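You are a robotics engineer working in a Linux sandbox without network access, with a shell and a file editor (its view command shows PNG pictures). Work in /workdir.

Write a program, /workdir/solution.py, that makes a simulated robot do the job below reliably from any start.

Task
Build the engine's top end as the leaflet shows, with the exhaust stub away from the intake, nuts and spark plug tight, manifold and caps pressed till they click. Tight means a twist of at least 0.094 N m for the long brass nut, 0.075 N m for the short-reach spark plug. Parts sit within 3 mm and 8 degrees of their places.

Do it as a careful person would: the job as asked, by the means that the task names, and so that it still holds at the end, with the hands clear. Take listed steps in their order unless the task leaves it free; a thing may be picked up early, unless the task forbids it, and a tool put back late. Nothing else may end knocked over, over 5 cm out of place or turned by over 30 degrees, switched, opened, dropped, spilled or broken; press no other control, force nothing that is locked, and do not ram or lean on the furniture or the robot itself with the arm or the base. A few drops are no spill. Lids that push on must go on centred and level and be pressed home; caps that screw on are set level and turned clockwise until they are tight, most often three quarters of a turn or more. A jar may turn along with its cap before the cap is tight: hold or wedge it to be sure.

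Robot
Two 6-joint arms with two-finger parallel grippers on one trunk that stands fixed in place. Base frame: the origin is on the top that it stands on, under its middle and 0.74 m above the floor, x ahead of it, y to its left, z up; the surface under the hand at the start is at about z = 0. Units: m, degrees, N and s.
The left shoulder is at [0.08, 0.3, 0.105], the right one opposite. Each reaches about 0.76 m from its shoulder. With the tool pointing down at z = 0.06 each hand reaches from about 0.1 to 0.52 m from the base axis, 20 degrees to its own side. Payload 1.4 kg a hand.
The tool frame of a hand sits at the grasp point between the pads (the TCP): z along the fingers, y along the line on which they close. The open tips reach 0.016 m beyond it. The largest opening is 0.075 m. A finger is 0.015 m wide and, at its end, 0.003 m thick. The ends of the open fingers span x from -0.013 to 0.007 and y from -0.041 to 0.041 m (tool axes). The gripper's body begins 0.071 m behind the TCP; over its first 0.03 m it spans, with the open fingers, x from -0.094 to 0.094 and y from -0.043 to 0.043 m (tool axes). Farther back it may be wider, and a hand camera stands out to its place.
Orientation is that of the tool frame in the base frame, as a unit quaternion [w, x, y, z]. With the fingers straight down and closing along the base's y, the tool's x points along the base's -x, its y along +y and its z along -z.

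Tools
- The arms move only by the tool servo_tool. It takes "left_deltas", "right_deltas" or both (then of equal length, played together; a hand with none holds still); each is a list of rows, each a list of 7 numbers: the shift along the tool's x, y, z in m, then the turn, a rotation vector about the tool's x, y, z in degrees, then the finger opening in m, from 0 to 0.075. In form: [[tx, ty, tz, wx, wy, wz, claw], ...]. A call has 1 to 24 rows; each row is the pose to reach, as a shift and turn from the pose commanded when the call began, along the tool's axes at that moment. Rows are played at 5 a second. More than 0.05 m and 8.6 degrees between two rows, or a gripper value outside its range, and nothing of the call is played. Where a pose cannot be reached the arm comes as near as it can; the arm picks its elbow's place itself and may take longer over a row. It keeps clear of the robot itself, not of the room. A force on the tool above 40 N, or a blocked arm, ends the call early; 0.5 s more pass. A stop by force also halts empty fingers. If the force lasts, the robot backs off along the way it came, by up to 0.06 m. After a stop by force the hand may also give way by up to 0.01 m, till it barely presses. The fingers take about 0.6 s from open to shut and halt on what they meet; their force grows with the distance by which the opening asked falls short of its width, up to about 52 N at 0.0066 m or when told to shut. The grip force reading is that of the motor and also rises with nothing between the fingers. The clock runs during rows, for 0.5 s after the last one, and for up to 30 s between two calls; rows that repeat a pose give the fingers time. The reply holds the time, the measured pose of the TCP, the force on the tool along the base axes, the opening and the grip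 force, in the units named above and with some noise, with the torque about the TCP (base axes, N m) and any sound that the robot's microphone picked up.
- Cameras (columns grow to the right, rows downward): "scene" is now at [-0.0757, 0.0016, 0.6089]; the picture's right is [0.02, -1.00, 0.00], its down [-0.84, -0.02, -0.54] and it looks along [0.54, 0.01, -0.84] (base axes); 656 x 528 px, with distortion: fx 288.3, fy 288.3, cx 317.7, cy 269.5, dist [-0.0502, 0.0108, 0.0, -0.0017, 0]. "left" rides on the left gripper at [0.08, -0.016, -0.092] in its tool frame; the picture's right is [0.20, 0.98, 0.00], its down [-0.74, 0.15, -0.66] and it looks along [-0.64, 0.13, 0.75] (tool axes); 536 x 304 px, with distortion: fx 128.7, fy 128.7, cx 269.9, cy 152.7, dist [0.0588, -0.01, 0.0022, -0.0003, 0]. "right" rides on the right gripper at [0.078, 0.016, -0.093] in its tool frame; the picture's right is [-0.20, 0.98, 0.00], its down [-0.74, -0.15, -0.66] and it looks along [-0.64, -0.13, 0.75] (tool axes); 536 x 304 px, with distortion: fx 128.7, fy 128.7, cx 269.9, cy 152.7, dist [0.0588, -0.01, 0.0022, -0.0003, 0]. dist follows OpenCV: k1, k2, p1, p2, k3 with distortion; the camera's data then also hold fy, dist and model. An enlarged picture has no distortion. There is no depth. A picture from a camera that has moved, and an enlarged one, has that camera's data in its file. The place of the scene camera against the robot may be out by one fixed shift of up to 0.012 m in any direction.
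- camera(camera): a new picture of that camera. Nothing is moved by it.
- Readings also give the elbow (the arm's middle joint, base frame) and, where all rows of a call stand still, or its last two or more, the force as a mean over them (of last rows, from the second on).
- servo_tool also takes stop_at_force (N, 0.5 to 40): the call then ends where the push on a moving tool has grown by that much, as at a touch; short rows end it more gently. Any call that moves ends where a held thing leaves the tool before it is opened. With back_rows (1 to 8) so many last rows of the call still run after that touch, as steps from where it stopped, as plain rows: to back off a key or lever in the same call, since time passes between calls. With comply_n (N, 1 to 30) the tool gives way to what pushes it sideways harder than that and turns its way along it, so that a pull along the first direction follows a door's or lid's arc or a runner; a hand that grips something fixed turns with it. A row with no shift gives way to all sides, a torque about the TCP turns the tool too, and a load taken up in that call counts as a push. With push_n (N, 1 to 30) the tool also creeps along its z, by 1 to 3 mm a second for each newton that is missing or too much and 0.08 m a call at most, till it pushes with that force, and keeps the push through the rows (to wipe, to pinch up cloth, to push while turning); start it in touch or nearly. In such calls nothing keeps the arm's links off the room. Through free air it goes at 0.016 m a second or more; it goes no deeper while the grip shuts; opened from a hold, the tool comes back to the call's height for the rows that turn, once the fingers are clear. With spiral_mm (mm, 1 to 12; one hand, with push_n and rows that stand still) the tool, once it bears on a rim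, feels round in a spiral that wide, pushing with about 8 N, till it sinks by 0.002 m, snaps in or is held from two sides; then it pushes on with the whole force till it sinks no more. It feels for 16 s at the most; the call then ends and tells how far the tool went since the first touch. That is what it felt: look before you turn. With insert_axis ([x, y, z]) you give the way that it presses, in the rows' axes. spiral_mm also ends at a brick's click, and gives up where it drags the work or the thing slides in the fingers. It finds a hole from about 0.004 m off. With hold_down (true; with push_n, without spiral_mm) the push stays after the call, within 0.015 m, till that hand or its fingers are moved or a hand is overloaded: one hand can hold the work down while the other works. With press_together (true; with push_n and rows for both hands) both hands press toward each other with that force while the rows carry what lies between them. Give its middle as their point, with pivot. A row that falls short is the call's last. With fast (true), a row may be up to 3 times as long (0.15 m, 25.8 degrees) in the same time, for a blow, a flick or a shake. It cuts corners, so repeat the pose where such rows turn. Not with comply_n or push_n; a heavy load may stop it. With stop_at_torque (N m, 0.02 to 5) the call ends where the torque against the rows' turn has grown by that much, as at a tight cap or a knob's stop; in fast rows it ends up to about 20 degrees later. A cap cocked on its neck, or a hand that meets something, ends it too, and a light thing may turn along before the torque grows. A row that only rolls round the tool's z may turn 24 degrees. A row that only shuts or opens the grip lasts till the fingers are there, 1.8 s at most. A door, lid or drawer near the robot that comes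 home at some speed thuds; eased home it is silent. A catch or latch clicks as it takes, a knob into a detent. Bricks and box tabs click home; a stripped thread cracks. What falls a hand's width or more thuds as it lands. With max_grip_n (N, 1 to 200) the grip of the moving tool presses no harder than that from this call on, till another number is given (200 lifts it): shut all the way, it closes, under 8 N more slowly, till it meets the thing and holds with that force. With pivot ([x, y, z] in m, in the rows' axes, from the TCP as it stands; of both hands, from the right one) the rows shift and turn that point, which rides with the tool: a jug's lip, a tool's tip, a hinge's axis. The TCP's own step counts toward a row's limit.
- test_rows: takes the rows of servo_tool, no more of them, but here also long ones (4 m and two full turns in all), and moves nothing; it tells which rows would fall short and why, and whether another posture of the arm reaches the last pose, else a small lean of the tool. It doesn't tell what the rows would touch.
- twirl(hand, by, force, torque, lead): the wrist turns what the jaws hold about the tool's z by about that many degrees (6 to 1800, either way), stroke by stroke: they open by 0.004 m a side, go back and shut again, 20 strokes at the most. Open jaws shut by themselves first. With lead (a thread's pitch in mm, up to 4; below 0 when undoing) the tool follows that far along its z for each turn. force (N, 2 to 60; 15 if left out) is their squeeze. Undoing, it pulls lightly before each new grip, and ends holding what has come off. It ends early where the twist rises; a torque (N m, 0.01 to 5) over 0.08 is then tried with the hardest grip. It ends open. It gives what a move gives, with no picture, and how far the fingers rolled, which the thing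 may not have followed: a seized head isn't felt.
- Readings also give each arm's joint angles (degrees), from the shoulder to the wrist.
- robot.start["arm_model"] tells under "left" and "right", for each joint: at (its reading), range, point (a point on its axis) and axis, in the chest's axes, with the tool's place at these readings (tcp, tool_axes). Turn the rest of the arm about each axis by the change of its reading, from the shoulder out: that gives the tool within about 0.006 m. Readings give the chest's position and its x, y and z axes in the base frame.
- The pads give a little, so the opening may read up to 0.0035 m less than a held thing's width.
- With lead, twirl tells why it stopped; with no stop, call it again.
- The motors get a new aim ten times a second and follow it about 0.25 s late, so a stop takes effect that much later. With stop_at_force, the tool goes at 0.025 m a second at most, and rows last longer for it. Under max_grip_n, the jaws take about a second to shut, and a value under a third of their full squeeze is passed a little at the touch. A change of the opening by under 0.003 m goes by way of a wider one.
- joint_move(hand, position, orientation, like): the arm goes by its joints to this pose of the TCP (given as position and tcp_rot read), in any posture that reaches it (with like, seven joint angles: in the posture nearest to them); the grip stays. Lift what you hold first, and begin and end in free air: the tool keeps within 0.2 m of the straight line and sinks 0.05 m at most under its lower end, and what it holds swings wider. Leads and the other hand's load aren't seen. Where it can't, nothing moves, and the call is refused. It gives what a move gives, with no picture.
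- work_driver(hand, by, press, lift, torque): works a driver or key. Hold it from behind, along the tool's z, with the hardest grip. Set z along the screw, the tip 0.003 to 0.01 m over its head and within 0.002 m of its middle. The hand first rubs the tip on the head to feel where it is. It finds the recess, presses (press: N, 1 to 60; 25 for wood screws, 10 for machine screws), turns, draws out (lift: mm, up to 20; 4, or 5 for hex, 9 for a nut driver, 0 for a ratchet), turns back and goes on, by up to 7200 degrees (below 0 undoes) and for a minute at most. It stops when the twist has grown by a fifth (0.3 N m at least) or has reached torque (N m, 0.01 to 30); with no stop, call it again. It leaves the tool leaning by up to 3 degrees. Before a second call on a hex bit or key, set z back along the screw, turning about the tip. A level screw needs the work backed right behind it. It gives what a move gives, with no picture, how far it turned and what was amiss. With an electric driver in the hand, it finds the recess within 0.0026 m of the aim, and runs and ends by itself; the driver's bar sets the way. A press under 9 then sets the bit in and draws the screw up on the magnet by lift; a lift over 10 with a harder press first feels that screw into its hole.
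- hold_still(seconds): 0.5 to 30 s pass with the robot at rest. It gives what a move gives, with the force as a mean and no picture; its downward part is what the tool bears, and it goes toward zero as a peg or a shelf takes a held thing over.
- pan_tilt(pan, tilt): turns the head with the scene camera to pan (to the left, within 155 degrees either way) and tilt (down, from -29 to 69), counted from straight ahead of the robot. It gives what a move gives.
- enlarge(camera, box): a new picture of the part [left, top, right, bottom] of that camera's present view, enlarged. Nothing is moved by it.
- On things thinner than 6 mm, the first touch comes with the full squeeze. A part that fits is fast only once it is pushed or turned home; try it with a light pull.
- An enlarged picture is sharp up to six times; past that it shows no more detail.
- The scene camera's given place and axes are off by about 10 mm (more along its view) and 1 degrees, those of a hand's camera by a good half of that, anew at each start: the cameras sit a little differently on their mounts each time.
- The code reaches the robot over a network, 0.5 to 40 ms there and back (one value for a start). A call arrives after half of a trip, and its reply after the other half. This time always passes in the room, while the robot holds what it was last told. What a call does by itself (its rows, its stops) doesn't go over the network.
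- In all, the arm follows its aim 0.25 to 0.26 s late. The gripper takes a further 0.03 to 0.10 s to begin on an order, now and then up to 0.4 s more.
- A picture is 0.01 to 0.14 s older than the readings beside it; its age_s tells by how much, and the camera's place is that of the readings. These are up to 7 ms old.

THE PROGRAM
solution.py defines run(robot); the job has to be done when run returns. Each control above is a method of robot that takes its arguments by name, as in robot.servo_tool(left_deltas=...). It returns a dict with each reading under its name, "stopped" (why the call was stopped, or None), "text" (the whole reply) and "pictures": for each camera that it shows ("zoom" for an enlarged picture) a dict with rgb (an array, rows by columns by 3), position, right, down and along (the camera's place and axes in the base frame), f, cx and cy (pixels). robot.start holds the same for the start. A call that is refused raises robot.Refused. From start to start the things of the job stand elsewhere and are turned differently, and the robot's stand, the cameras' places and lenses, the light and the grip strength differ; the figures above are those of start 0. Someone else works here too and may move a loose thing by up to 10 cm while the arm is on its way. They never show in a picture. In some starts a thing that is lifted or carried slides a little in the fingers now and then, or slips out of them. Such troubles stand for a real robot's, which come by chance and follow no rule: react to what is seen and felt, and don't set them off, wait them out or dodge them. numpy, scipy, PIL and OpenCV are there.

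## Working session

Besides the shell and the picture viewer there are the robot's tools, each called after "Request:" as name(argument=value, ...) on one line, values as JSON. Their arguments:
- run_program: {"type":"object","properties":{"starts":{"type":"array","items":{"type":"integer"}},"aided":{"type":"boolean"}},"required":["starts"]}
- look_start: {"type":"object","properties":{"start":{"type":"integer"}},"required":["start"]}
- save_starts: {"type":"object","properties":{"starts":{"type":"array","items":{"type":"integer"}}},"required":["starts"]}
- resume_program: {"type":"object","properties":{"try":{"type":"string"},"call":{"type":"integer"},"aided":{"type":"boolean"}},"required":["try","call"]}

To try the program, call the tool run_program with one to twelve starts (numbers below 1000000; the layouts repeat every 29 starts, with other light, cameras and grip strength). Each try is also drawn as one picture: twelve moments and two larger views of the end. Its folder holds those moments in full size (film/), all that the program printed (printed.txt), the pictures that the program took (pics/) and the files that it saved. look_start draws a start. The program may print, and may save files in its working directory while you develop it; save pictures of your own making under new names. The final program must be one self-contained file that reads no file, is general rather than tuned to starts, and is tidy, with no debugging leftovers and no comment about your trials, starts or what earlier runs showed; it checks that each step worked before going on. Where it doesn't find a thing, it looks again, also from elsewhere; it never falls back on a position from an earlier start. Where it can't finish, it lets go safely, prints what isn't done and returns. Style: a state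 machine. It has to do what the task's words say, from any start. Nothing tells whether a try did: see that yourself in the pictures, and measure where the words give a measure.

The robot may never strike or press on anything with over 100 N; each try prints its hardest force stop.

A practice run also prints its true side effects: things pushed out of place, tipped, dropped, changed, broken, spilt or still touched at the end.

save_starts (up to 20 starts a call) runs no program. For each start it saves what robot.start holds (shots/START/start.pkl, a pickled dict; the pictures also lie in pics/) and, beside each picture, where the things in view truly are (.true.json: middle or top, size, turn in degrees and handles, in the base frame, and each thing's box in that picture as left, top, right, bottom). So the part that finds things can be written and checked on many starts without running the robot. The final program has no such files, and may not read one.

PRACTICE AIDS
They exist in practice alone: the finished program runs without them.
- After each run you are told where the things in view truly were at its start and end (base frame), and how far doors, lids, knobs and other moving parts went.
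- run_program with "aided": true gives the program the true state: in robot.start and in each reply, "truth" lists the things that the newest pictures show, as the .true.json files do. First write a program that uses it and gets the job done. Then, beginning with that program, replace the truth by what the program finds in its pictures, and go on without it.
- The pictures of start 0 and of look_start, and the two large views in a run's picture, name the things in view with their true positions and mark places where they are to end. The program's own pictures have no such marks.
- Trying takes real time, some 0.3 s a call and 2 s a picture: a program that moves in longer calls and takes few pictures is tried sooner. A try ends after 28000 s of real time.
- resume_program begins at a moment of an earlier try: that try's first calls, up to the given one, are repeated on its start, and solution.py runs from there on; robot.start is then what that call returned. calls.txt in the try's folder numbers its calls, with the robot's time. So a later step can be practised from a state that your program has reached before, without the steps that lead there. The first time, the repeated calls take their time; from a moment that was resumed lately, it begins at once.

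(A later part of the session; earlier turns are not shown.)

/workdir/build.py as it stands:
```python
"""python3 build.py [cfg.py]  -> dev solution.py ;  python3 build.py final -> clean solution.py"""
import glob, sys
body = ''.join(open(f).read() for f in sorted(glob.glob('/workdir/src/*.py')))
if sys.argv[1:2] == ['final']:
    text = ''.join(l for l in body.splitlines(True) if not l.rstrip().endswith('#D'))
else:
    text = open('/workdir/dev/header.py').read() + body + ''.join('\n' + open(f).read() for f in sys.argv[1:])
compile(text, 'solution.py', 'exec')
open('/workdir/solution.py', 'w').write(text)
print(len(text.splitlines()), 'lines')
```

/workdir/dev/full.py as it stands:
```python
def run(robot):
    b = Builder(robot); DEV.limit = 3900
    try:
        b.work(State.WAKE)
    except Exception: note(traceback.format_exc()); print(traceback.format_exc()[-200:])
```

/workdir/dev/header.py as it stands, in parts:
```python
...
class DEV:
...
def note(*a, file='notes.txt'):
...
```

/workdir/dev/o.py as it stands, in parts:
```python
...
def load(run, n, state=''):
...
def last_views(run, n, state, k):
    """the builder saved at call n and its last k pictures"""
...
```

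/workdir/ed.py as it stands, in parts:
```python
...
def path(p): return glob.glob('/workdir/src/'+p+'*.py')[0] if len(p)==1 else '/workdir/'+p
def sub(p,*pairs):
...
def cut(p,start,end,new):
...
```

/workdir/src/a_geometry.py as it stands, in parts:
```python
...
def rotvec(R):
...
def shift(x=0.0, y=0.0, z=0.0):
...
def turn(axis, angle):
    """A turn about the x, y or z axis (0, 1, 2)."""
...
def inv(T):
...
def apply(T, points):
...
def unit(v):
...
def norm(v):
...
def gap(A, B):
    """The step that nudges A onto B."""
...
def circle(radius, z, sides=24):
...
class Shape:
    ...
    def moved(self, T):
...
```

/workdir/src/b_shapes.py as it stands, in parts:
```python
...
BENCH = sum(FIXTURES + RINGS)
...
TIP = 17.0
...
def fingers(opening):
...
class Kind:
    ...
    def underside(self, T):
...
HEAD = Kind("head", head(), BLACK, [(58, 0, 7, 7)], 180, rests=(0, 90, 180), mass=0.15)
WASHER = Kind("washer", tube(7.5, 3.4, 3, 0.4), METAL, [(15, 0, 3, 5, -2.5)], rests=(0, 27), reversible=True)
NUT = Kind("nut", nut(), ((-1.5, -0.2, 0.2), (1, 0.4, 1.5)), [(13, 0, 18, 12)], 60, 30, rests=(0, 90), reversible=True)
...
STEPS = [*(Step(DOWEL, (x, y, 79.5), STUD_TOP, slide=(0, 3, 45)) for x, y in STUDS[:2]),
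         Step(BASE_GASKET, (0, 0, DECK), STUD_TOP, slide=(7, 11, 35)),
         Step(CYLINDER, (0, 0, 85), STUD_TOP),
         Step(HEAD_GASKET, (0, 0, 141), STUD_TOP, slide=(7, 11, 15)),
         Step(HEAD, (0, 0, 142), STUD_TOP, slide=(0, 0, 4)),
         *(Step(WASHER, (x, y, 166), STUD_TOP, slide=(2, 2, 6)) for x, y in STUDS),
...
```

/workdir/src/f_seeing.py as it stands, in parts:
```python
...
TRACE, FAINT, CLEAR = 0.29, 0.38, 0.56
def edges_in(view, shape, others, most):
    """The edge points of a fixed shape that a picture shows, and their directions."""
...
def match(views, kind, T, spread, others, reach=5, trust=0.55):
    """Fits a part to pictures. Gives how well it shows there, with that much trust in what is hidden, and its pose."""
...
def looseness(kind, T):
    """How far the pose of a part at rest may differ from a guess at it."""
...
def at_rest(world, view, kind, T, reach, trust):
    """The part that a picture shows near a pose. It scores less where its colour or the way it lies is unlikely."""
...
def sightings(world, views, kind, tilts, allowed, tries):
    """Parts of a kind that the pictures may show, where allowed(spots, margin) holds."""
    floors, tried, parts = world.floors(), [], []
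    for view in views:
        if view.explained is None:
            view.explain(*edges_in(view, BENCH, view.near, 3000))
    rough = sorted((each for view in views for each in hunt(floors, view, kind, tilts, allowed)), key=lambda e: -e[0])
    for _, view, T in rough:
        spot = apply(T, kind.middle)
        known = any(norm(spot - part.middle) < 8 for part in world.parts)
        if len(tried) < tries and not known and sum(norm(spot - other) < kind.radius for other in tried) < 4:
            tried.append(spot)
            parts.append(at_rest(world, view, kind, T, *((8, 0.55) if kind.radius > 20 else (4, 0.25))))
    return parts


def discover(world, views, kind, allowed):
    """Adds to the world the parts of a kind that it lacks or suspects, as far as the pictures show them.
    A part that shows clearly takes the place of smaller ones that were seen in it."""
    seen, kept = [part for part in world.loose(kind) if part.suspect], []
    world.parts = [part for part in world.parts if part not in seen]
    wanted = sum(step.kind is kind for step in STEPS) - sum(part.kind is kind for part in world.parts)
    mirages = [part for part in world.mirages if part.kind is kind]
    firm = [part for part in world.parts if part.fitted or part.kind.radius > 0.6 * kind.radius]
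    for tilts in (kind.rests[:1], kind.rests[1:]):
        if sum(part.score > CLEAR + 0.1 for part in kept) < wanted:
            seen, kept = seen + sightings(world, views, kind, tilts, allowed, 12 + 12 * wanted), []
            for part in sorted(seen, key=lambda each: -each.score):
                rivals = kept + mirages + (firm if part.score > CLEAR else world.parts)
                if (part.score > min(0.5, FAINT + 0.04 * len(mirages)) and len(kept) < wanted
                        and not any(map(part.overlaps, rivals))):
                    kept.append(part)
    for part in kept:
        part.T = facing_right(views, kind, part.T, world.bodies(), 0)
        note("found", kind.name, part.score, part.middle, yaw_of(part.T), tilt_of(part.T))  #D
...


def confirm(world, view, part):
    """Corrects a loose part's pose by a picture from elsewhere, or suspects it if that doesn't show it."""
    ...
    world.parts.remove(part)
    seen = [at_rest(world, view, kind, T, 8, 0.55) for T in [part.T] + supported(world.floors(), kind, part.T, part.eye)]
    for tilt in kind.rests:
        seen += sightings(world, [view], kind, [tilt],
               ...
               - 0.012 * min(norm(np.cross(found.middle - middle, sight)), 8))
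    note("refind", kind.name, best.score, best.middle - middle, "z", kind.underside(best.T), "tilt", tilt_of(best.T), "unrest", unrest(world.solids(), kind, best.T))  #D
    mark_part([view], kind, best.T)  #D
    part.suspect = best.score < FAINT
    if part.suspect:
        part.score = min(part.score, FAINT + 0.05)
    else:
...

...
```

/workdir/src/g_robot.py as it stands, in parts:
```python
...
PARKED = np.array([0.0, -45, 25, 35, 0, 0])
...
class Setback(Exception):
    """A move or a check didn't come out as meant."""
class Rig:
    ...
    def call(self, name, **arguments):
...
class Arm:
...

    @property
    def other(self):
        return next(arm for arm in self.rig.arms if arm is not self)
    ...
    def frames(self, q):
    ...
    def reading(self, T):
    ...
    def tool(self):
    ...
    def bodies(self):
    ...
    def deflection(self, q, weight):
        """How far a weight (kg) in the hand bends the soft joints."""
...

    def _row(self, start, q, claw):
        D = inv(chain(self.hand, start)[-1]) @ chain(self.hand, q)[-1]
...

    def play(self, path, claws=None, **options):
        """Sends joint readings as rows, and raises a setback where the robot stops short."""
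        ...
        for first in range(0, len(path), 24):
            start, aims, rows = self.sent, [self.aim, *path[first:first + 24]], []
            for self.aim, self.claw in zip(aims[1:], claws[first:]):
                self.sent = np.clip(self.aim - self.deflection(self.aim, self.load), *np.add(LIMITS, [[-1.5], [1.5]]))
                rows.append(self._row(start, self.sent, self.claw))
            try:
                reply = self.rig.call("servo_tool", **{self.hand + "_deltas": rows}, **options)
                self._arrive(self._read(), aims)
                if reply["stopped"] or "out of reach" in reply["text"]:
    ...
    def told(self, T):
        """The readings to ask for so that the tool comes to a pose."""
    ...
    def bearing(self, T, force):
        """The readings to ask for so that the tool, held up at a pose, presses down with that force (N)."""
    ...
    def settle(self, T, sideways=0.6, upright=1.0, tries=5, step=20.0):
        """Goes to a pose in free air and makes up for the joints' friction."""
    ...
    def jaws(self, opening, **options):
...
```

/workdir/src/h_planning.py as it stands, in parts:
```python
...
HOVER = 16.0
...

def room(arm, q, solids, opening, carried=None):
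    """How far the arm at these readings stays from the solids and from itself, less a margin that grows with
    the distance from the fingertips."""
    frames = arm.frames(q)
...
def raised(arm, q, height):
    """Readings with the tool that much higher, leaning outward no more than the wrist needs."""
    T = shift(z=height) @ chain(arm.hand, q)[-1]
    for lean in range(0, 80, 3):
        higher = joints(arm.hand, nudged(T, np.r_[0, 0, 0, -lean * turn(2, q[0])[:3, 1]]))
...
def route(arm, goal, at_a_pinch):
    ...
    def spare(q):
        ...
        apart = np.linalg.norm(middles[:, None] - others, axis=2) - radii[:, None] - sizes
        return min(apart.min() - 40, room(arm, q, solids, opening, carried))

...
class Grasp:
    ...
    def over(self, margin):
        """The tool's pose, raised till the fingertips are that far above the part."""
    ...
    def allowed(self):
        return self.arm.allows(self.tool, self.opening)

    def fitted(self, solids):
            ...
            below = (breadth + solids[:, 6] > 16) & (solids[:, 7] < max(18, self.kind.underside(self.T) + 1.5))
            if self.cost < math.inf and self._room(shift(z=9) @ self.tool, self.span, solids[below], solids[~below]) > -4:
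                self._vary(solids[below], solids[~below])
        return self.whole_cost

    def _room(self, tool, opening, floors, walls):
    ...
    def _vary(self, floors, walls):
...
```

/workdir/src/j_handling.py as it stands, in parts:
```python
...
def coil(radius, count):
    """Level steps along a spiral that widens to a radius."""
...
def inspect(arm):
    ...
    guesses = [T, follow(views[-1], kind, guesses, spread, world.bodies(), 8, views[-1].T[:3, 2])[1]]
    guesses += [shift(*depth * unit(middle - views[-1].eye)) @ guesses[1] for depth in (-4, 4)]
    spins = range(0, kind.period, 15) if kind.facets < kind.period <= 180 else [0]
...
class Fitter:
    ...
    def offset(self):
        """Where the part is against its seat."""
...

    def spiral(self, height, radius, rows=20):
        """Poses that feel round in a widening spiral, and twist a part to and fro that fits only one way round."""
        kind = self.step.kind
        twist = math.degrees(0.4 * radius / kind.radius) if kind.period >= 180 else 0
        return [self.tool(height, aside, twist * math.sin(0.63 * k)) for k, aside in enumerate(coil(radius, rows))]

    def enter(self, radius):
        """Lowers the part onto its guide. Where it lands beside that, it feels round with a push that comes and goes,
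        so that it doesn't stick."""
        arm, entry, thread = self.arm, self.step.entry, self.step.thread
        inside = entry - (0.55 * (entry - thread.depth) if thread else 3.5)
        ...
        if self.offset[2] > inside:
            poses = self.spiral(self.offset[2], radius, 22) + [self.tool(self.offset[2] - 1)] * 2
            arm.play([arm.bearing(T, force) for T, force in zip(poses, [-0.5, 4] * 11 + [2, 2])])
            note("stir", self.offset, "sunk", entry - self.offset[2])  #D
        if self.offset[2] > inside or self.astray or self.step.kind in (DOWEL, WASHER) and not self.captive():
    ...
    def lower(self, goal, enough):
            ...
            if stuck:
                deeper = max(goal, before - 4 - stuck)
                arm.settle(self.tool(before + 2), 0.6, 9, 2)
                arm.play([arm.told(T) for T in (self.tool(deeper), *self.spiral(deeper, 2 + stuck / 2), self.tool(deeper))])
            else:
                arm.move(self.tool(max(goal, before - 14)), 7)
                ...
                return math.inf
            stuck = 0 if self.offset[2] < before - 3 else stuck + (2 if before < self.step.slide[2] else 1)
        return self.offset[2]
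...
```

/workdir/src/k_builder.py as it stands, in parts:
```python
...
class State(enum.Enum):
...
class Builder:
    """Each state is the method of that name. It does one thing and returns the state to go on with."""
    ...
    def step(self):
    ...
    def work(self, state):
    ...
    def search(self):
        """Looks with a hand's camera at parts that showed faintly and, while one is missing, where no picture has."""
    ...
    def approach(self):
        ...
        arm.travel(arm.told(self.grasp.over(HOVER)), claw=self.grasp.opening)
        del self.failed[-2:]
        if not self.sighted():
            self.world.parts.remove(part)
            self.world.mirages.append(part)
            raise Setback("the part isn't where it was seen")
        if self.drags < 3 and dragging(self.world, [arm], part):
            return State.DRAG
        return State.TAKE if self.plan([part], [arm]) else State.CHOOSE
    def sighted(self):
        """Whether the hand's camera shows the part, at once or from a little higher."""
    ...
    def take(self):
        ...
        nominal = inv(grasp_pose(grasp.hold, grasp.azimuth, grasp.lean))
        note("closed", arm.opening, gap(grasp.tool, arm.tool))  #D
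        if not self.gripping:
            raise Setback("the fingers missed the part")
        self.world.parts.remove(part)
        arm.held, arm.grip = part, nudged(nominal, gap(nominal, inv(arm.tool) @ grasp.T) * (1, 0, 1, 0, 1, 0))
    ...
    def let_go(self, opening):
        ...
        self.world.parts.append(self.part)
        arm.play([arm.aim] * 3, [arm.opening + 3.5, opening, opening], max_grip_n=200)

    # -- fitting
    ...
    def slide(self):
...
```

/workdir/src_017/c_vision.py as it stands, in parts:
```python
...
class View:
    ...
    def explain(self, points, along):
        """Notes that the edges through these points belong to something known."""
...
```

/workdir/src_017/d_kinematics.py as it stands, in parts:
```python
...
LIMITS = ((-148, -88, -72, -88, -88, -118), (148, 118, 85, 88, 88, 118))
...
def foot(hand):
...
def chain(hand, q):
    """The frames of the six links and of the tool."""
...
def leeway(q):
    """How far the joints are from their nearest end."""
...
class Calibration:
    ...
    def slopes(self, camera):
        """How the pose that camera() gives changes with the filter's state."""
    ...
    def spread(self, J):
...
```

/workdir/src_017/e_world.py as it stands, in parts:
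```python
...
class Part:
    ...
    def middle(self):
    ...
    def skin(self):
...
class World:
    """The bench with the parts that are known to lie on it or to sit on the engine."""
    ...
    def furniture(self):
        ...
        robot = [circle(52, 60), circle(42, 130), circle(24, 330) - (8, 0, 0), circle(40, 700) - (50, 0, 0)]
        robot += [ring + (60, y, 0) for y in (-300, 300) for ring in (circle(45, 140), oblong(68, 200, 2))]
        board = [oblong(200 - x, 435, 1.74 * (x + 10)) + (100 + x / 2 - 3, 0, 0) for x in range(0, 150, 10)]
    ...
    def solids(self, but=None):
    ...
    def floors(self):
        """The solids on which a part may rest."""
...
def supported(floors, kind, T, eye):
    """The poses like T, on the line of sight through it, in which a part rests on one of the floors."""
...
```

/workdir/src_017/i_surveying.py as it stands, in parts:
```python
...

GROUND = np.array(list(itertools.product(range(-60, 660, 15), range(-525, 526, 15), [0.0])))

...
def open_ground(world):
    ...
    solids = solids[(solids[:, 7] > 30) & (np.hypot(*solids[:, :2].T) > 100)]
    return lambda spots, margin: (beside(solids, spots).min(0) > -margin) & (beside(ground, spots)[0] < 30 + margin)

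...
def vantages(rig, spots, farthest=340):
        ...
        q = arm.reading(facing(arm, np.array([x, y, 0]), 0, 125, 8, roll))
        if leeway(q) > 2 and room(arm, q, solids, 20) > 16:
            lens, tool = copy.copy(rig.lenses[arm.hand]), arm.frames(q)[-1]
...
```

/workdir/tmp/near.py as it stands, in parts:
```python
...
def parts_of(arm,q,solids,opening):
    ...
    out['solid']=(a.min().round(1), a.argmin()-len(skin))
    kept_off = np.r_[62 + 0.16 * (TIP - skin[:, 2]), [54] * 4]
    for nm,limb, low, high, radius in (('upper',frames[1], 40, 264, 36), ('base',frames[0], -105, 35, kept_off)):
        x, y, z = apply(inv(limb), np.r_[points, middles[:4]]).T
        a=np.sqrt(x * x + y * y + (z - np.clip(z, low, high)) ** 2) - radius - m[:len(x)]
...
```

View /workdir/tmp/a.png

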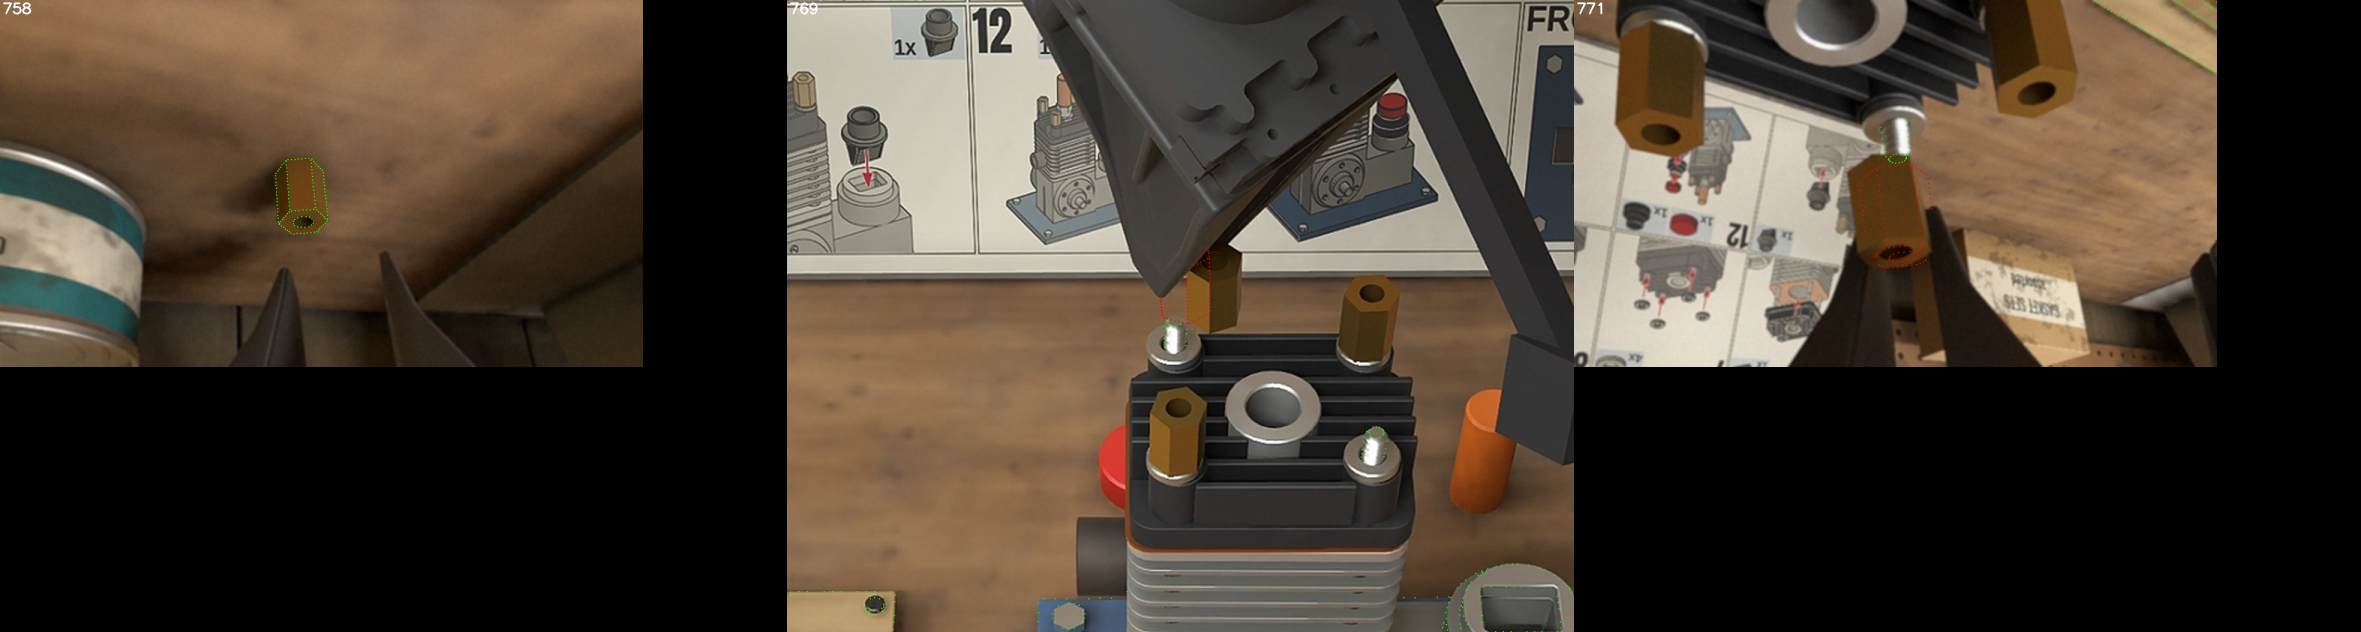

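```bash
cd /workdir; cat > dev/depth.py <<'E'
exec(open('/workdir/dev/o.py').read())
DEV.out=lambda s:None
rows=collections.defaultdict(list)
for f in sorted(glob.glob('marks/020_*/*_TAKE.pkl')):
    run,n=f.split('/')[1],int(os.path.basename(f)[:4])
    b,(v,)=last_views(run,n,'TAKE',1); p=b.part; W=b.world; k=p.kind
    if k.radius>40: continue
    others=W.bodies(but=p); s0,T0=match([v],k,p.T,looseness(k,p.T),others,4)
    sight=unit(v.eye-p.middle)
    s1,T1=max((match([v],k,shift(*d*sight)@p.T,(4,4,4,1,1,5),others,4) for d in (-8,0,8)),key=lambda e:e[0])
    d=(apply(T1,k.middle)-apply(T0,k.middle))@sight
    sp=W.calibration.spread(W.calibration.slopes(lambda:b.arm.tool))
    rows[k.name].append('%5.1f/%.2f(%.1f)'%(d,s1-s0,sp[2,2]**.5))
for k,r in rows.items(): print(k,' '.join(r))
E
python3 dev/depth.py
```

```text
dowel  -2.2/0.00(0.4)  -4.5/0.04(0.7)  -4.5/0.05(0.7)  -1.3/0.01(0.3)  -1.0/0.04(0.9)   0.5/-0.00(2.0) -11.7/0.04(0.6)  -3.6/-0.00(0.2)   0.3/0.01(0.9)   1.9/-0.07(0.6)  -1.6/0.03(0.2)   0.1/0.07(0.4)  -0.9/0.02(0.1) -10.6/-0.01(0.3)  -8.0/0.07(1.0)  -2.1/0.02(0.4)  -3.6/0.01(0.3)  -4.0/0.01(0.6)
washer   1.4/0.00(0.2)   2.7/0.01(0.2)  -0.9/-0.00(0.3)   4.9/0.00(0.2)   5.6/0.02(0.2)  -4.2/0.03(0.2)   0.6/0.01(0.2)  -0.4/0.00(0.2)   0.4/-0.00(0.2)  -0.4/0.01(0.1)  -1.3/0.02(0.2)   3.9/0.00(0.2)   2.7/0.03(0.2)   0.0/-0.00(0.1)  -0.1/0.00(0.2)   0.3/0.00(0.2)   0.0/-0.00(0.2)   1.2/-0.00(0.2)  -0.1/-0.01(0.4)  -0.8/0.02(0.2)  -0.9/0.01(0.3)  -1.0/0.02(0.2)  -1.2/0.00(0.2)   1.3/-0.01(0.1)  -0.9/0.00(0.3)   0.6/0.01(0.1)   0.7/0.01(0.1)   2.1/0.02(0.2)   5.1/0.00(0.2)  -1.9/0.01(0.2)  -0.9/0.01(0.2)   2.5/0.01(0.2)   4.4/0.03(0.1)   1.4/0.00(0.2)   0.5/0.01(0.2)  -2.0/0.02(0.2)  -0.3/-0.00(0.3)  -1.8/0.01(0.2)   1.7/0.01(0.2)   0.4/0.00(0.2)  -2.1/0.06(0.2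)   0.1/0.02(0.3)  -0.9/0.01(0.2)  -0.5/-0.00(0.2)
nut  -0.6/0.01(0.3)  -0.8/0.01(0.6)  -1.1/0.01(0.8)  -0.2/0.01(0.3)   0.1/0.03(0.3)  -0.7/0.01(0.2)   0.1/0.00(0.6)  -0.2/0.00(0.2)  -0.2/0.00(0.5)   0.0/0.00(0.2)   0.1/0.00(0.2)   0.1/0.00(0.5)  -0.3/0.00(0.2)   0.8/0.00(0.3)  -1.0/0.01(0.3)  -1.3/0.01(0.2)  -0.3/0.01(0.2)   1.5/0.09(0.4)  -0.8/0.01(0.3)   0.2/0.00(0.2)  -0.6/0.01(0.7)  -0.6/0.01(0.7)   1.2/0.00(0.7)  -0.6/0.00(0.2)   4.6/0.05(1.2)  -0.9/0.02(0.3)   0.5/0.00(0.4)  -0.4/0.00(0.3)  -0.7/0.02(0.7)  -0.5/0.00(0.7)
spark plug  -0.0/0.02(0.6)   0.5/0.03(0.2)   2.2/0.01(0.2)   2.0/0.02(0.7)
suppressor cap  -0.4/0.01(0.2)   0.1/0.00(0.2)   0.1/0.02(0.4)   0.1/0.00(0.6)
reed valve  -1.5/0.00(0.2)  -0.2/0.01(0.6)  -1.2/0.00(0.6)  -0.2/0.00(0.6)
manifold   0.5/0.00(0.4)  -0.1/0.00(0.7)  -0.4/0.00(0.3)
red cap   0.7/0.01(0.2)   0.3/0.01(0.5)   0.6/0.00(0.6)
```

```bash
cd /workdir; python3 - <<'E'
import json,glob,numpy as np
xs=[]
for f in glob.glob('/workdir/shots/*/pics/000_scene.true.json'):
    d=json.load(open(f))
    for t in (d if isinstance(d,list) else d.get('things',d)): xs.append(t['centre']+[int(f.split('/')[3])])
xs=np.array(xs); np.set_printoptions(suppress=True)
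print(np.sort(xs[:,0])[[0,1,2,3,4,-4,-3,-2,-1]],np.sort(xs[:,1])[[0,1,2,3,-3,-2,-1]])
E
sed -n 18,50p src/b_shapes.py; grep -n "def explain" -A14 src/c_vision.py; cat ed.py; cat dev/sv.py
```

```text
[-0.018  0.02   0.034  0.054  0.055  0.521  0.523  0.536  0.629] [-0.486 -0.47  -0.438 -0.436  0.474  0.484  0.494]
               + rim(oblong(17.4, 23.6, INTAKE_TOP))).at(0, INTAKE_Y),
              block(41.5, 105, 8, 56, 5).at(0, -52.5).where(lambda x, y, z: z < 52),
              lathe([(0, -51.4), (32.5, -51.4), (32.5, -36), (0, -36)], 32).moved(crank),
              lathe([(31.1, 26), (31.1, 33), (0, 33)], 32).moved(crank),
              lathe([(13.7, 33), (13.7, 41), (0, 41)]).moved(crank),
              lathe([(5.5, 41), (5.5, 56), (0, 56)], 12).moved(crank)]
    pieces += [prism(circle(6.2, 8, 6), 12).at(51.2 * a, 84.2 * b - 25).where(lambda x, y, z: z > 11.9)
               for a, b in CORNERS]
    stud = lathe([(3, DECK), (3, STUD_TOP - 1.8), (2, STUD_TOP), (0, STUD_TOP)], 16, 1.5)
    return pieces + [stud.at(x, y).where(lambda x, y, z: abs(z - STUD_TOP + 1.8) > 0.1) for x, y in STUDS]


def boards():
    pieces = [block(7, 190, 9, 17).at(34.4, 230.4)]
    for x, y, length, width in ((-17.9, 230.4, 165, 220), (-7.8, -290.3, 185, 200)):
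        pieces.append(block(length, width, 0, 9, step=3).at(x, y).where(lambda x, y, z: z > 8))
        pieces += [prism(circle(3.3, 9, 12), 10.4).at(x + a * (length / 2 - 7), y + b * (width / 2 - 7))
                   for a, b in CORNERS]
    pieces += [block(75, 5.8, 9, 17).at(-52.8, y) for y in (154.4, 196.6, 264.6, 306.8)]
    return pieces + [prism(circle(3, 9, 12), 15).at(-14.8, y) for y in (-220.7, -270.7)]


HOLDERS = ((50, -230.3, 13.4, 7.2, 21.5), (45, -350.4, 20.5, 14.2, 29.7))
RINGS = [lathe([(outer, 9), (outer, top), (inner, top), (inner, 9)]).at(x, y) for x, y, outer, inner, top in HOLDERS]
FIXTURES = crankcase() + boards()
BENCH = sum(FIXTURES + RINGS)
NEIGHBOURS = [block(120, 220, 0, 100).at(372, 420), prism(circle(42, 0), 70).at(360, -408),
              prism(circle(58, 0), 85).at(68, 600), prism(circle(52, 0), 35).at(-58, 603),
              block(2000, 100, 0, 2000, step=2000).at(0, -686), block(100, 2000, 0, 2000, step=2000).at(475, 0)]
TABLE = block(3000, 3000, -40, 0, step=3000)
LEAFLET = block(300, 427, -4, 0, step=10).at(150).moved(turn(1, -60)).where(lambda x, y, z: z > 1.732 * x - 0.1)
FOOTING = [lathe([(50, 0), (50, 8), (0, 8)], 32).where(lambda x, y, z: z > 7.9)] + [
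    block(68, 200, 0, 2, 8).at(60, y).where(lambda x, y, z: (z > 1.9) & (abs(y) < 255)) for y in (-300, 300)]
60:    def explain(self, points, along):
61-        """Notes that the edges through these points belong to something known."""
62-        self.explained = np.zeros((self.height, self.width), np.uint8)
63-        ends = np.stack([self.project(points + k * along) for k in (-2, 2)], 1)
64-        cv2.polylines(self.explained, list(ends.round().astype(np.int32)), False, 1, 2)
65-
66-    def tells_of(self, points):
67-        """Which points are in the picture and not on an edge that is explained already."""
68-        uv = self.project(points)
69-        seen = self.shows(uv)
70-        if self.explained is not None:
71-            u, v = uv[seen].round().astype(int).T
72-            seen[seen] = self.explained[v, u] == 0
73-        return seen
74-
import glob
def path(p): return glob.glob('/workdir/src/'+p+'*.py')[0] if len(p)==1 else '/workdir/'+p
def sub(p,*pairs):
    p=path(p); s=open(p).read()
    for a,b in pairs:
        assert s.count(a)==1,(p,a,s.count(a)); s=s.replace(a,b)
    open(p,'w').write(s)
def cut(p,start,end,new):
    p=path(p); s=open(p).read(); assert s.count(start)==1,(start,s.count(start))
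    a=s.index(start); b=len(s) if end is None else s.index(end,a+1)
    open(p,'w').write(s[:a]+new+s[b:])
"""replays surveys and searches: python3 dev/sv.py 013_0 ..."""
exec(open('/workdir/dev/o.py').read())
def truths(n):
    out=[]
    for f in glob.glob('shots/%d/pics/*.true.json'%(n%29)):
        d=json.load(open(f)); out+=d if isinstance(d,list) else d['things']
    return out
ims=[]
for run in sys.argv[1:]:
    DEV.out=lambda s:None; parts=[]; t0=time.time(); tr=truths(int(run.split('_')[1])); src={}; first=True
    for s,n,b,vs in looks(run):
        if s=='SURVEY' and not first or any(p.fitted for p in b.world.parts): break
        first=False; W=b.world; W.parts=parts; W.mirages=[]
        for kind in KINDS: discover(W,vs,kind,open_ground(W))
        parts=W.parts
        for p in parts: src.setdefault(id(p),(p,s,vs))
    line=[]
    for p in parts:
        ts=[(norm(apply(W.base,1000*np.array(t['centre']))-p.middle),t['tilt']) for t in tr if t['name'].startswith(TRUE[p.kind.name])]
        d,tilt=min(ts,default=(999,0)); tl=tilt_of(p.T); bad=d>(10 if p.kind is CYLINDER else 4) or min(abs(tl-tilt),abs(180-tl-tilt))>8
        if bad and (d<30 or p.score<0.6) or p.score<0.5:
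            line.append('%s %.2f d%.0f t%.0f/%.0f u%.1f %s'%(p.kind.name,p.score,d,tl,tilt,unrest(W.solids(but=p),p.kind,p.T),src[id(p)][1][:3]))
            v=min(src[id(p)][2],key=lambda v:norm(v.project(p.middle)-(v.width/2,v.height/2))); im=draw(v,[(p.kind.shape,p.T,(0,255,0))],2)
            ims.append(cv2.getRectSubPix(im,(200,200),tuple(map(float,2*v.project(p.middle)))))
    miss=collections.Counter(s.kind.name for s in STEPS)-collections.Counter(p.kind.name for p in parts)
    print(run,'%.0fs'%(time.time()-t0),'missing',dict(miss),'|',' ; '.join(line))
if ims: tile(ims,min(6,len(ims)))
```

```bash
cd /workdir; cp -r src src_020; cat > tmp/e1.py <<'E'
from ed import *
sub('k',
("""        arm.play([arm.aim] * 3, [arm.opening + 3.5, opening, opening], max_grip_n=200)
""","""        arm.play([arm.q] * 4, [0, arm.opening + 3.5, opening, opening], max_grip_n=200)
        if arm.opening > opening + 1.5:
            arm.jaws(arm.opening + 6)
"""),
("""        del self.failed[-2:]
        if not self.sighted():
            self.world.parts.remove(part)
            self.world.mirages.append(part)
            raise Setback("the part isn't where it was seen")
""","""        if not self.sighted():
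            self.world.parts.remove(part)
            self.world.mirages.append(part)
            raise Setback("the part isn't where it was seen")
        del self.failed[-2:]
"""))
sub('h',
('''def room(arm, q, solids, opening, carried=None):
    """How far the arm at these readings stays from the solids and from itself, less a margin that grows with
    the distance from the fingertips."""''',
'''def room(arm, q, solids, opening, carried=None, shy=0.0):
    """How far the arm at these readings stays from the solids and, less shy, from itself. A margin that grows with
    the distance from the fingertips is taken off."""'''),
("""    kept_off = np.r_[62 + 0.16 * (TIP - skin[:, 2]), [54] * 4]
    for limb, low, high, radius in ((frames[1], 40, 264, 36), (frames[0], -105, 35, kept_off)):
""","""    for limb, low, high, radius in ((frames[1], 40, 264, 22 + shy), (frames[0], -105, 35, 38 + shy)):
"""),
('''    """Readings with the tool that much higher, leaning outward no more than the wrist needs."""
    T = shift(z=height) @ chain(arm.hand, q)[-1]
''','''    """Readings with the tool that much higher, drawn away from the arm's foot if it is close to it, and leaning
    outward no more than the wrist needs."""
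    T = chain(arm.hand, q)[-1]
    outward = np.clip(200 - norm((T[:3, 3] - foot(arm.hand))[:2]), 0, 0.7 * height)
    T = shift(*outward * turn(2, q[0])[:2, 0], height) @ T
'''),
("room(arm, q, solids, opening, carried))","room(arm, q, solids, opening, carried, 18))"),
("""        return self.arm.allows(self.tool, self.opening)
""","""        \"\"\"Whether the robot lets the hand come down to the part and a little round it.\"\"\"
        arm = self.arm
        hover = arm.reading(self.over(HOVER))
        path = [raised(arm, hover, 90), raised(arm, hover, 40), hover]
        path += [arm.reading(shift(*aside) @ self.tool) for aside in ((0, 0, 10), *circle(3, -3, 4))]
        return arm.allows([q for q in path if leeway(q) > 0], self.opening)
"""),
("""            if self.cost < math.inf and self._room(shift(z=9) @ self.tool, self.span, solids[below], solids[~below]) > -4:
                self._vary(solids[below], solids[~below])
""","""            floors, walls = solids[below], solids[~below]
            floors[:, 7] += min(0.0, self.kind.underside(self.T) + 1)
            if self.cost < math.inf and self._room(shift(z=9) @ self.tool, self.span, floors, walls) > -4:
                self._vary(floors, walls)
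"""))
sub('i',
("room(arm, q, solids, 20) > 16","room(arm, q, solids, 20, shy=18) > 16"),
("range(-60, 660, 15), range(-525, 526, 15)","range(-45, 676, 15), range(-540, 541, 15)"),
("[0] < 30 + margin)","[0] < 20 + margin)"))
cut('g',"    def _row(self","    def play(",'''    def _deltas(self, path, claws):
        """The rows for readings, with turns that run on steadily past half a turn."""
        back, rows, turned = inv(chain(self.hand, self.sent)[-1]), [], np.zeros(3)
        for q, claw in zip(path, claws):
            D = back @ chain(self.hand, q)[-1]
            turned = min(rotvec(D), rotvec(D) - 360 * unit(rotvec(D)), key=lambda each: norm(each - turned))
            rows.append(np.r_[D[:3, 3] / 1000, turned, np.clip(claw / 1000, 0, 0.075)].tolist())
        return {self.hand + "_deltas": rows}

    def allows(self, path, claw):
        """Whether the robot, which keeps its arms well off its body, would follow these readings once the other arm
        is folded away."""
        if abs(path[-1][0]) < 50 and chain(self.hand, path[-1])[-1][0, 3] > 260:
            return True
        corners = [self.aim, *(np.r_[q[0], -20, 0, 60, 0, q[5]] for q in (self.aim, path[0])), path[0]]
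        way = [q for a, b in zip(corners, corners[1:]) for q in np.linspace(a, b, 6)[1:]]
        rows, other = way + path[1:], self.other
        folding = [PARKED + max(0.0, 0.8 - k / 5) * (other.aim - PARKED) for k in range(len(rows))]
        try:
            text = self.rig.call("test_rows", **self._deltas(rows, [claw] * 24), **other._deltas(folding, [claw] * 24))["text"]
        except Setback:
            return True
        note("tested", self.hand, path[-1], text[:250])  #D
        short = re.search(self.hand + r" hand would fall short: row [\\d, ]*?(\\d+) \\(", text)
        return not short or int(short[1]) <= len(way)

''')
sub('g',
("""            start, aims, rows = self.sent, [self.aim, *path[first:first + 24]], []
            for self.aim, self.claw in zip(aims[1:], claws[first:]):
                self.sent = np.clip(self.aim - self.deflection(self.aim, self.load), *np.add(LIMITS, [[-1.5], [1.5]]))
                rows.append(self._row(start, self.sent, self.claw))
            try:
                reply = self.rig.call("servo_tool", **{self.hand + "_deltas": rows}, **options)
""","""            aims = [self.aim, *path[first:first + 24]]
            braced = [np.clip(q - self.deflection(q, self.load), *np.add(LIMITS, [[-1.5], [1.5]])) for q in aims[1:]]
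            deltas = self._deltas(braced, claws[first:])
            self.aim, self.sent, self.claw = aims[-1], braced[-1], claws[first + len(braced) - 1]
            try:
                reply = self.rig.call("servo_tool", **deltas, **options)
"""))
sub('e',("circle(45, 140)","circle(40, 140)"))
sub('b',("rests=(0, 27), reversible","rests=(0, 27, 90), reversible"))
sub('f',
("""            view.explain(*edges_in(view, BENCH, view.near, 3000))
""","""            built = sum((part.kind.shape.moved(part.T) for part in world.parts if part.fitted), BENCH)
            view.explain(*edges_in(view, built, view.near, 3000))
"""),
("rivals = kept + mirages + (firm if part.score > CLEAR else world.parts)","rivals = kept + (firm if part.score > CLEAR else world.parts + mirages)"),
("""    seen = [at_rest(world, view, kind, T, 8, 0.55) for T in [part.T] + supported(world.floors(), kind, part.T, part.eye)]
""","""    guesses = [part.T] + supported(world.floors(), kind, part.T, part.eye)
    bulky = kind.radius > 11 and kind.height > 2
    guesses += [by_size(world, view, kind, shift(*depth * sight) @ part.T) for depth in (8, 16, 24) if bulky]
    seen = [at_rest(world, view, kind, T, 8, 0.55) for T in guesses]
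"""),
("""    note("refind",""","""    best.T = by_size(world, view, kind, best.T) if bulky else best.T
    note("refind","""),
("    part.suspect = best.score < FAINT\n","    part.suspect = best.score < (TRACE if part.score > CLEAR and norm(best.middle - middle) < 1.5 else FAINT)\n"),
("def confirm(",'''def by_size(world, view, kind, T):
    """The pose near T that suits a close picture best, whatever the part may rest on."""
    sight = unit(view.eye - apply(T, kind.middle))
    found = [match([view], kind, shift(*depth * sight) @ T, (5, 5, 5, 2, 2, 8), world.bodies(), 7) for depth in (0, -7, 7)]
    return max(found, key=lambda each: each[0] + 0.02 * (each is found[0]))[1]


def confirm('''))
sub('j',
("for depth in (-4, 4)]","for depth in (-9, -4, 4, 9)]"),
('''    def spiral(self, height, radius, rows=20):
        """Poses that feel round in a widening spiral, and twist a part to and fro that fits only one way round."""
        kind = self.step.kind
        twist = math.degrees(0.4 * radius / kind.radius) if kind.period >= 180 else 0
        return [self.tool(height, aside, twist * math.sin(0.63 * k)) for k, aside in enumerate(coil(radius, rows))]

    def enter(self, radius):
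        """Lowers the part onto its guide. Where it lands beside that, it feels round with a push that comes and goes,
        so that it doesn't stick."""
''','''    def feel(self, radius, force):
        """Feels round in a widening spiral with a push that comes and goes, so that the part doesn't stick. A part
        that fits only one way round is twisted to and fro."""
        arm, kind, height = self.arm, self.step.kind, self.offset[2]
        twist = math.degrees(0.4 * radius / kind.radius) if kind.period >= 180 else 0
        poses = [self.tool(height, aside, twist * math.sin(0.63 * k)) for k, aside in enumerate(coil(radius, 22))]
        pushes = [-0.5, force] * 11 + [force / 2] * 2
        arm.play([arm.bearing(T, push) for T, push in zip(poses + [self.tool(height - 1)] * 2, pushes)])

    def enter(self, radius):
        """Lowers the part onto its guide, and feels for it that far round where it lands beside it."""
'''),
("""            poses = self.spiral(self.offset[2], radius, 22) + [self.tool(self.offset[2] - 1)] * 2
            arm.play([arm.bearing(T, force) for T, force in zip(poses, [-0.5, 4] * 11 + [2, 2])])
""","""            self.feel(radius, 4)
"""),
("""                deeper = max(goal, before - 4 - stuck)
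                arm.settle(self.tool(before + 2), 0.6, 9, 2)
                arm.play([arm.told(T) for T in (self.tool(deeper), *self.spiral(deeper, 2 + stuck / 2), self.tool(deeper))])
""","""                self.feel(2.2 + stuck / 2, 3.5 + stuck / 2)
"""),
("stuck = 0 if self.offset[2] < before - 3 else stuck + (2 if before < self.step.slide[2] else 1)",
 "stuck = 0 if self.offset[2] < before - (1.5 if stuck else 3) else stuck + (2 if before < self.step.slide[2] else 1)"))
E
PYTHONPATH=. python3 tmp/e1.py; grep -n "def unit" -A4 src/a_geometry.py; python3 build.py dev/full.py; python3 dev/names.py; grep -h "lower [1-4]" -B1 runs/020_start*/notes.txt | grep -c "lower [1-4]"; python3 dev/why.py 020_3:745:PEER 020_9:864:APPROACH 015_4:304:PEER
```

```text
57:def unit(v):
58-    return v / (np.linalg.norm(v, axis=-1, keepdims=True) + 1e-12)
59-
60-
61-def norm(v):
2664 lines
undefined set()
unused ['__add__', '__init__', '__radd__', 'align', 'approach', 'check', 'choose', 'drag', 'extra', 'finish', 'io', 'marks', 'offer', 'peer', 'persistent_id', 'persistent_load', 'regrip', 'restore', 'screw', 'survey', 'tag', 'take', 'wake']
47
020_3:745:PEER nut 0.72 [-189.1 -447.     9. ] tilt 0 yaw 51 under 0.0 unrest 0.0 opts 190 ok 14 leans [0, 5, 10] => 11.3 ('right', 25, 'spare 14 shallow 0 slide -1 lift -5.8 bite 3.4 tips 15.6', 0, '2.8') ('0', array([-180.,  -90.]), '0.8') 1.5s
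020_9:864:APPROACH nut 0.75 [-196.  -293.2    9. ] tilt 0 yaw 72 under 0.0 unrest 0.0 opts 224 ok 32 leans [0, 5, 10] => 6.7 ('right', 0, 'spare 14 shallow 0 slide 0 lift -6.0 bite 5.5 tips 27.7', 0, '0.1') ('0', array([-165.,  -45.]), '0.0') 1.0s
015_4:304:PEER dowel 0.60 [-112.2 -355.5    4.4] tilt 90 yaw 4 under -0.5 unrest 0.5 opts 286 ok 0 leans [] => 15.0 ('right', 80, 'spare 14 shallow 0 slide 0 lift 2.5 bite 3.3 tips 11.8', 3, '4.8') ('90', array([-100.2,    8.2]), '0.7') 24.5s
```

```bash
cd /workdir; cat > tmp/e1.py <<'E'
from ed import *
sub('k',
("[0, arm.opening + 3.5, opening, opening]","[arm.opening - 1, arm.opening + 3.5, opening, opening]"),
("""        note("closed", arm.opening, gap(grasp.tool, arm.tool))  #D
""","""        note("closed", arm.opening, gap(grasp.tool, arm.tool))  #D
        if part.kind is WASHER and 1 < arm.opening < 5:
            self.lay_flat()
"""),
("""    @property
    def gripping(self):""",'''    def lay_flat(self):
        """Tips over a washer that has reared up between the fingers."""
        arm, tool = self.arm, self.grasp.tool
        steps = (0, 0), (0, 4), (0, 9), (0, 9), (4, 10), (8, 12), (10, 18)
        arm.claw = 8
        arm.play([arm.told(shift(*aside * tool[:2, 1], up) @ tool) for aside, up in steps])

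    @property
    def gripping(self):'''))
E
PYTHONPATH=. python3 tmp/e1.py; cat dev/cfg.py; cat > dev/cfg.py <<'E'
DEV.limit = 900
def run(robot):
    b = Builder(robot)
    def near(i, xy):
        b.todo = STEPS[i:i + 1]
        loose = World.loose
        def choose(self):
            if self.todo:
                World.loose = lambda w, kind: sorted(loose(w, kind), key=lambda p: norm(p.middle[:2] - xy))[:1]
            try: return CH(self)
            finally: World.loose = loose
        CH = Builder.choose; Builder.choose = choose
        Builder.align = lambda self: State.DONE
    s = DEV.start
    if s == 3: near(10, (-189, -447))
    if s == 9: near(10, (-196, -293))
    if s in (38, 10): near(14, (0, 0))
    if s == 4: near(0, (-112, -355))
    if s == 33: near(16, (0, 0))
    if s == 1: b.todo = STEPS[16:17]
    if s == 16: b.todo = STEPS[0:3]
    b.work(State.WAKE)
E
python3 build.py dev/cfg.py
```

```text
def trial(self):
    f, arm, entry = self.fitter, self.arm, self.step.entry
    def home(): arm.move(f.tool(entry + 6), 6)
    def start(d):
        f.aside = np.array(d, float); arm.settle(f.tool(entry + 3), 0.6, 1.5, 3); o = f.offset[:2]; arm.move(f.tool(entry - 5), 3); return o
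    def sunk(): return entry - f.offset[2]
    def A(): arm.play([arm.told(T) for T in (*f.spiral(entry - 3.5, 4), f.tool(entry - 5), f.tool(entry - 7))])
    def B():
        h = f.offset[2]; arm.play([arm.bearing(f.tool(h, a), 2) for a in coil(6, 22)] + [arm.bearing(f.tool(h - 2), 3)] * 2)
    def C():
        h = f.offset[2]; arm.play([arm.bearing(f.tool(h, a), 4.5 if k % 2 else -0.5) for k, a in enumerate(coil(5, 22))] + [arm.bearing(f.tool(h - 2), 3)] * 2)
    def D():
        h = f.offset[2]
        for k in range(16):
            a = 0.9 * math.sqrt(k + 1.5) * turn(2, 137.5 * k)[:2, 0]
            arm.play([arm.told(f.tool(h + dz, a)) for dz in (2.5, 2, 0)] + [arm.bearing(f.tool(h - 1, a), 3)])
            if sunk() > 3: break
        note('pecks', k + 1)
    def tug():
        h = f.offset[2]; o = []
        for a in ((0, 6), (0, -6)): arm.play([arm.told(f.tool(h - 1, a))] * 2); o.append(f.offset[1])
        arm.play([arm.told(f.tool(h))]); note('tug', h - entry, o[0] - o[1])
    f.aside = np.zeros(2); arm.settle(f.tool(entry + 5)); tug()
    for d in itertools.product((-1.5, 0, 1.5), repeat=2):
        o = start(d); note('MAP', o, sunk(), f.offset[:2])
        if sunk() > 3 and d[0] == 0: tug()
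        home()
    for az in range(0, 360, 72):
        for s in (A, B, C, D):
            start(2.6 * turn(2, az)[:2, 0]); first = sunk()
            if first < 3: s()
            note('TRY', s.__name__, az, first, sunk(), f.offset[:2]); home()
    raise TimeoutError('done')
def run(robot):
    b = Builder(robot); DEV.limit = 1000
    Builder.search = lambda self: State.CHOOSE
    if DEV.start in (5, 7, 11):
        b.todo = STEPS[6:7]
        def search(self):
            ws = [p for p in self.world.loose(WASHER) if not 15 < p.middle[0] < 28 or p.middle[2] > 13]
            self.world.parts = [p for p in self.world.parts if p not in ws]; return State.CHOOSE
        Builder.search = search; World.complete = True
        Builder.align = lambda self: State.DONE
    elif DEV.start in (2, 8, 15):
        b.todo = STEPS[1:2] if DEV.start == 15 else STEPS[:1]; Builder.enter = trial
    else: b.todo = STEPS[16:]
    try:
        b.work(State.WAKE)
    except Exception: note(traceback.format_exc()); print(traceback.format_exc()[-200:])
2690 lines
```

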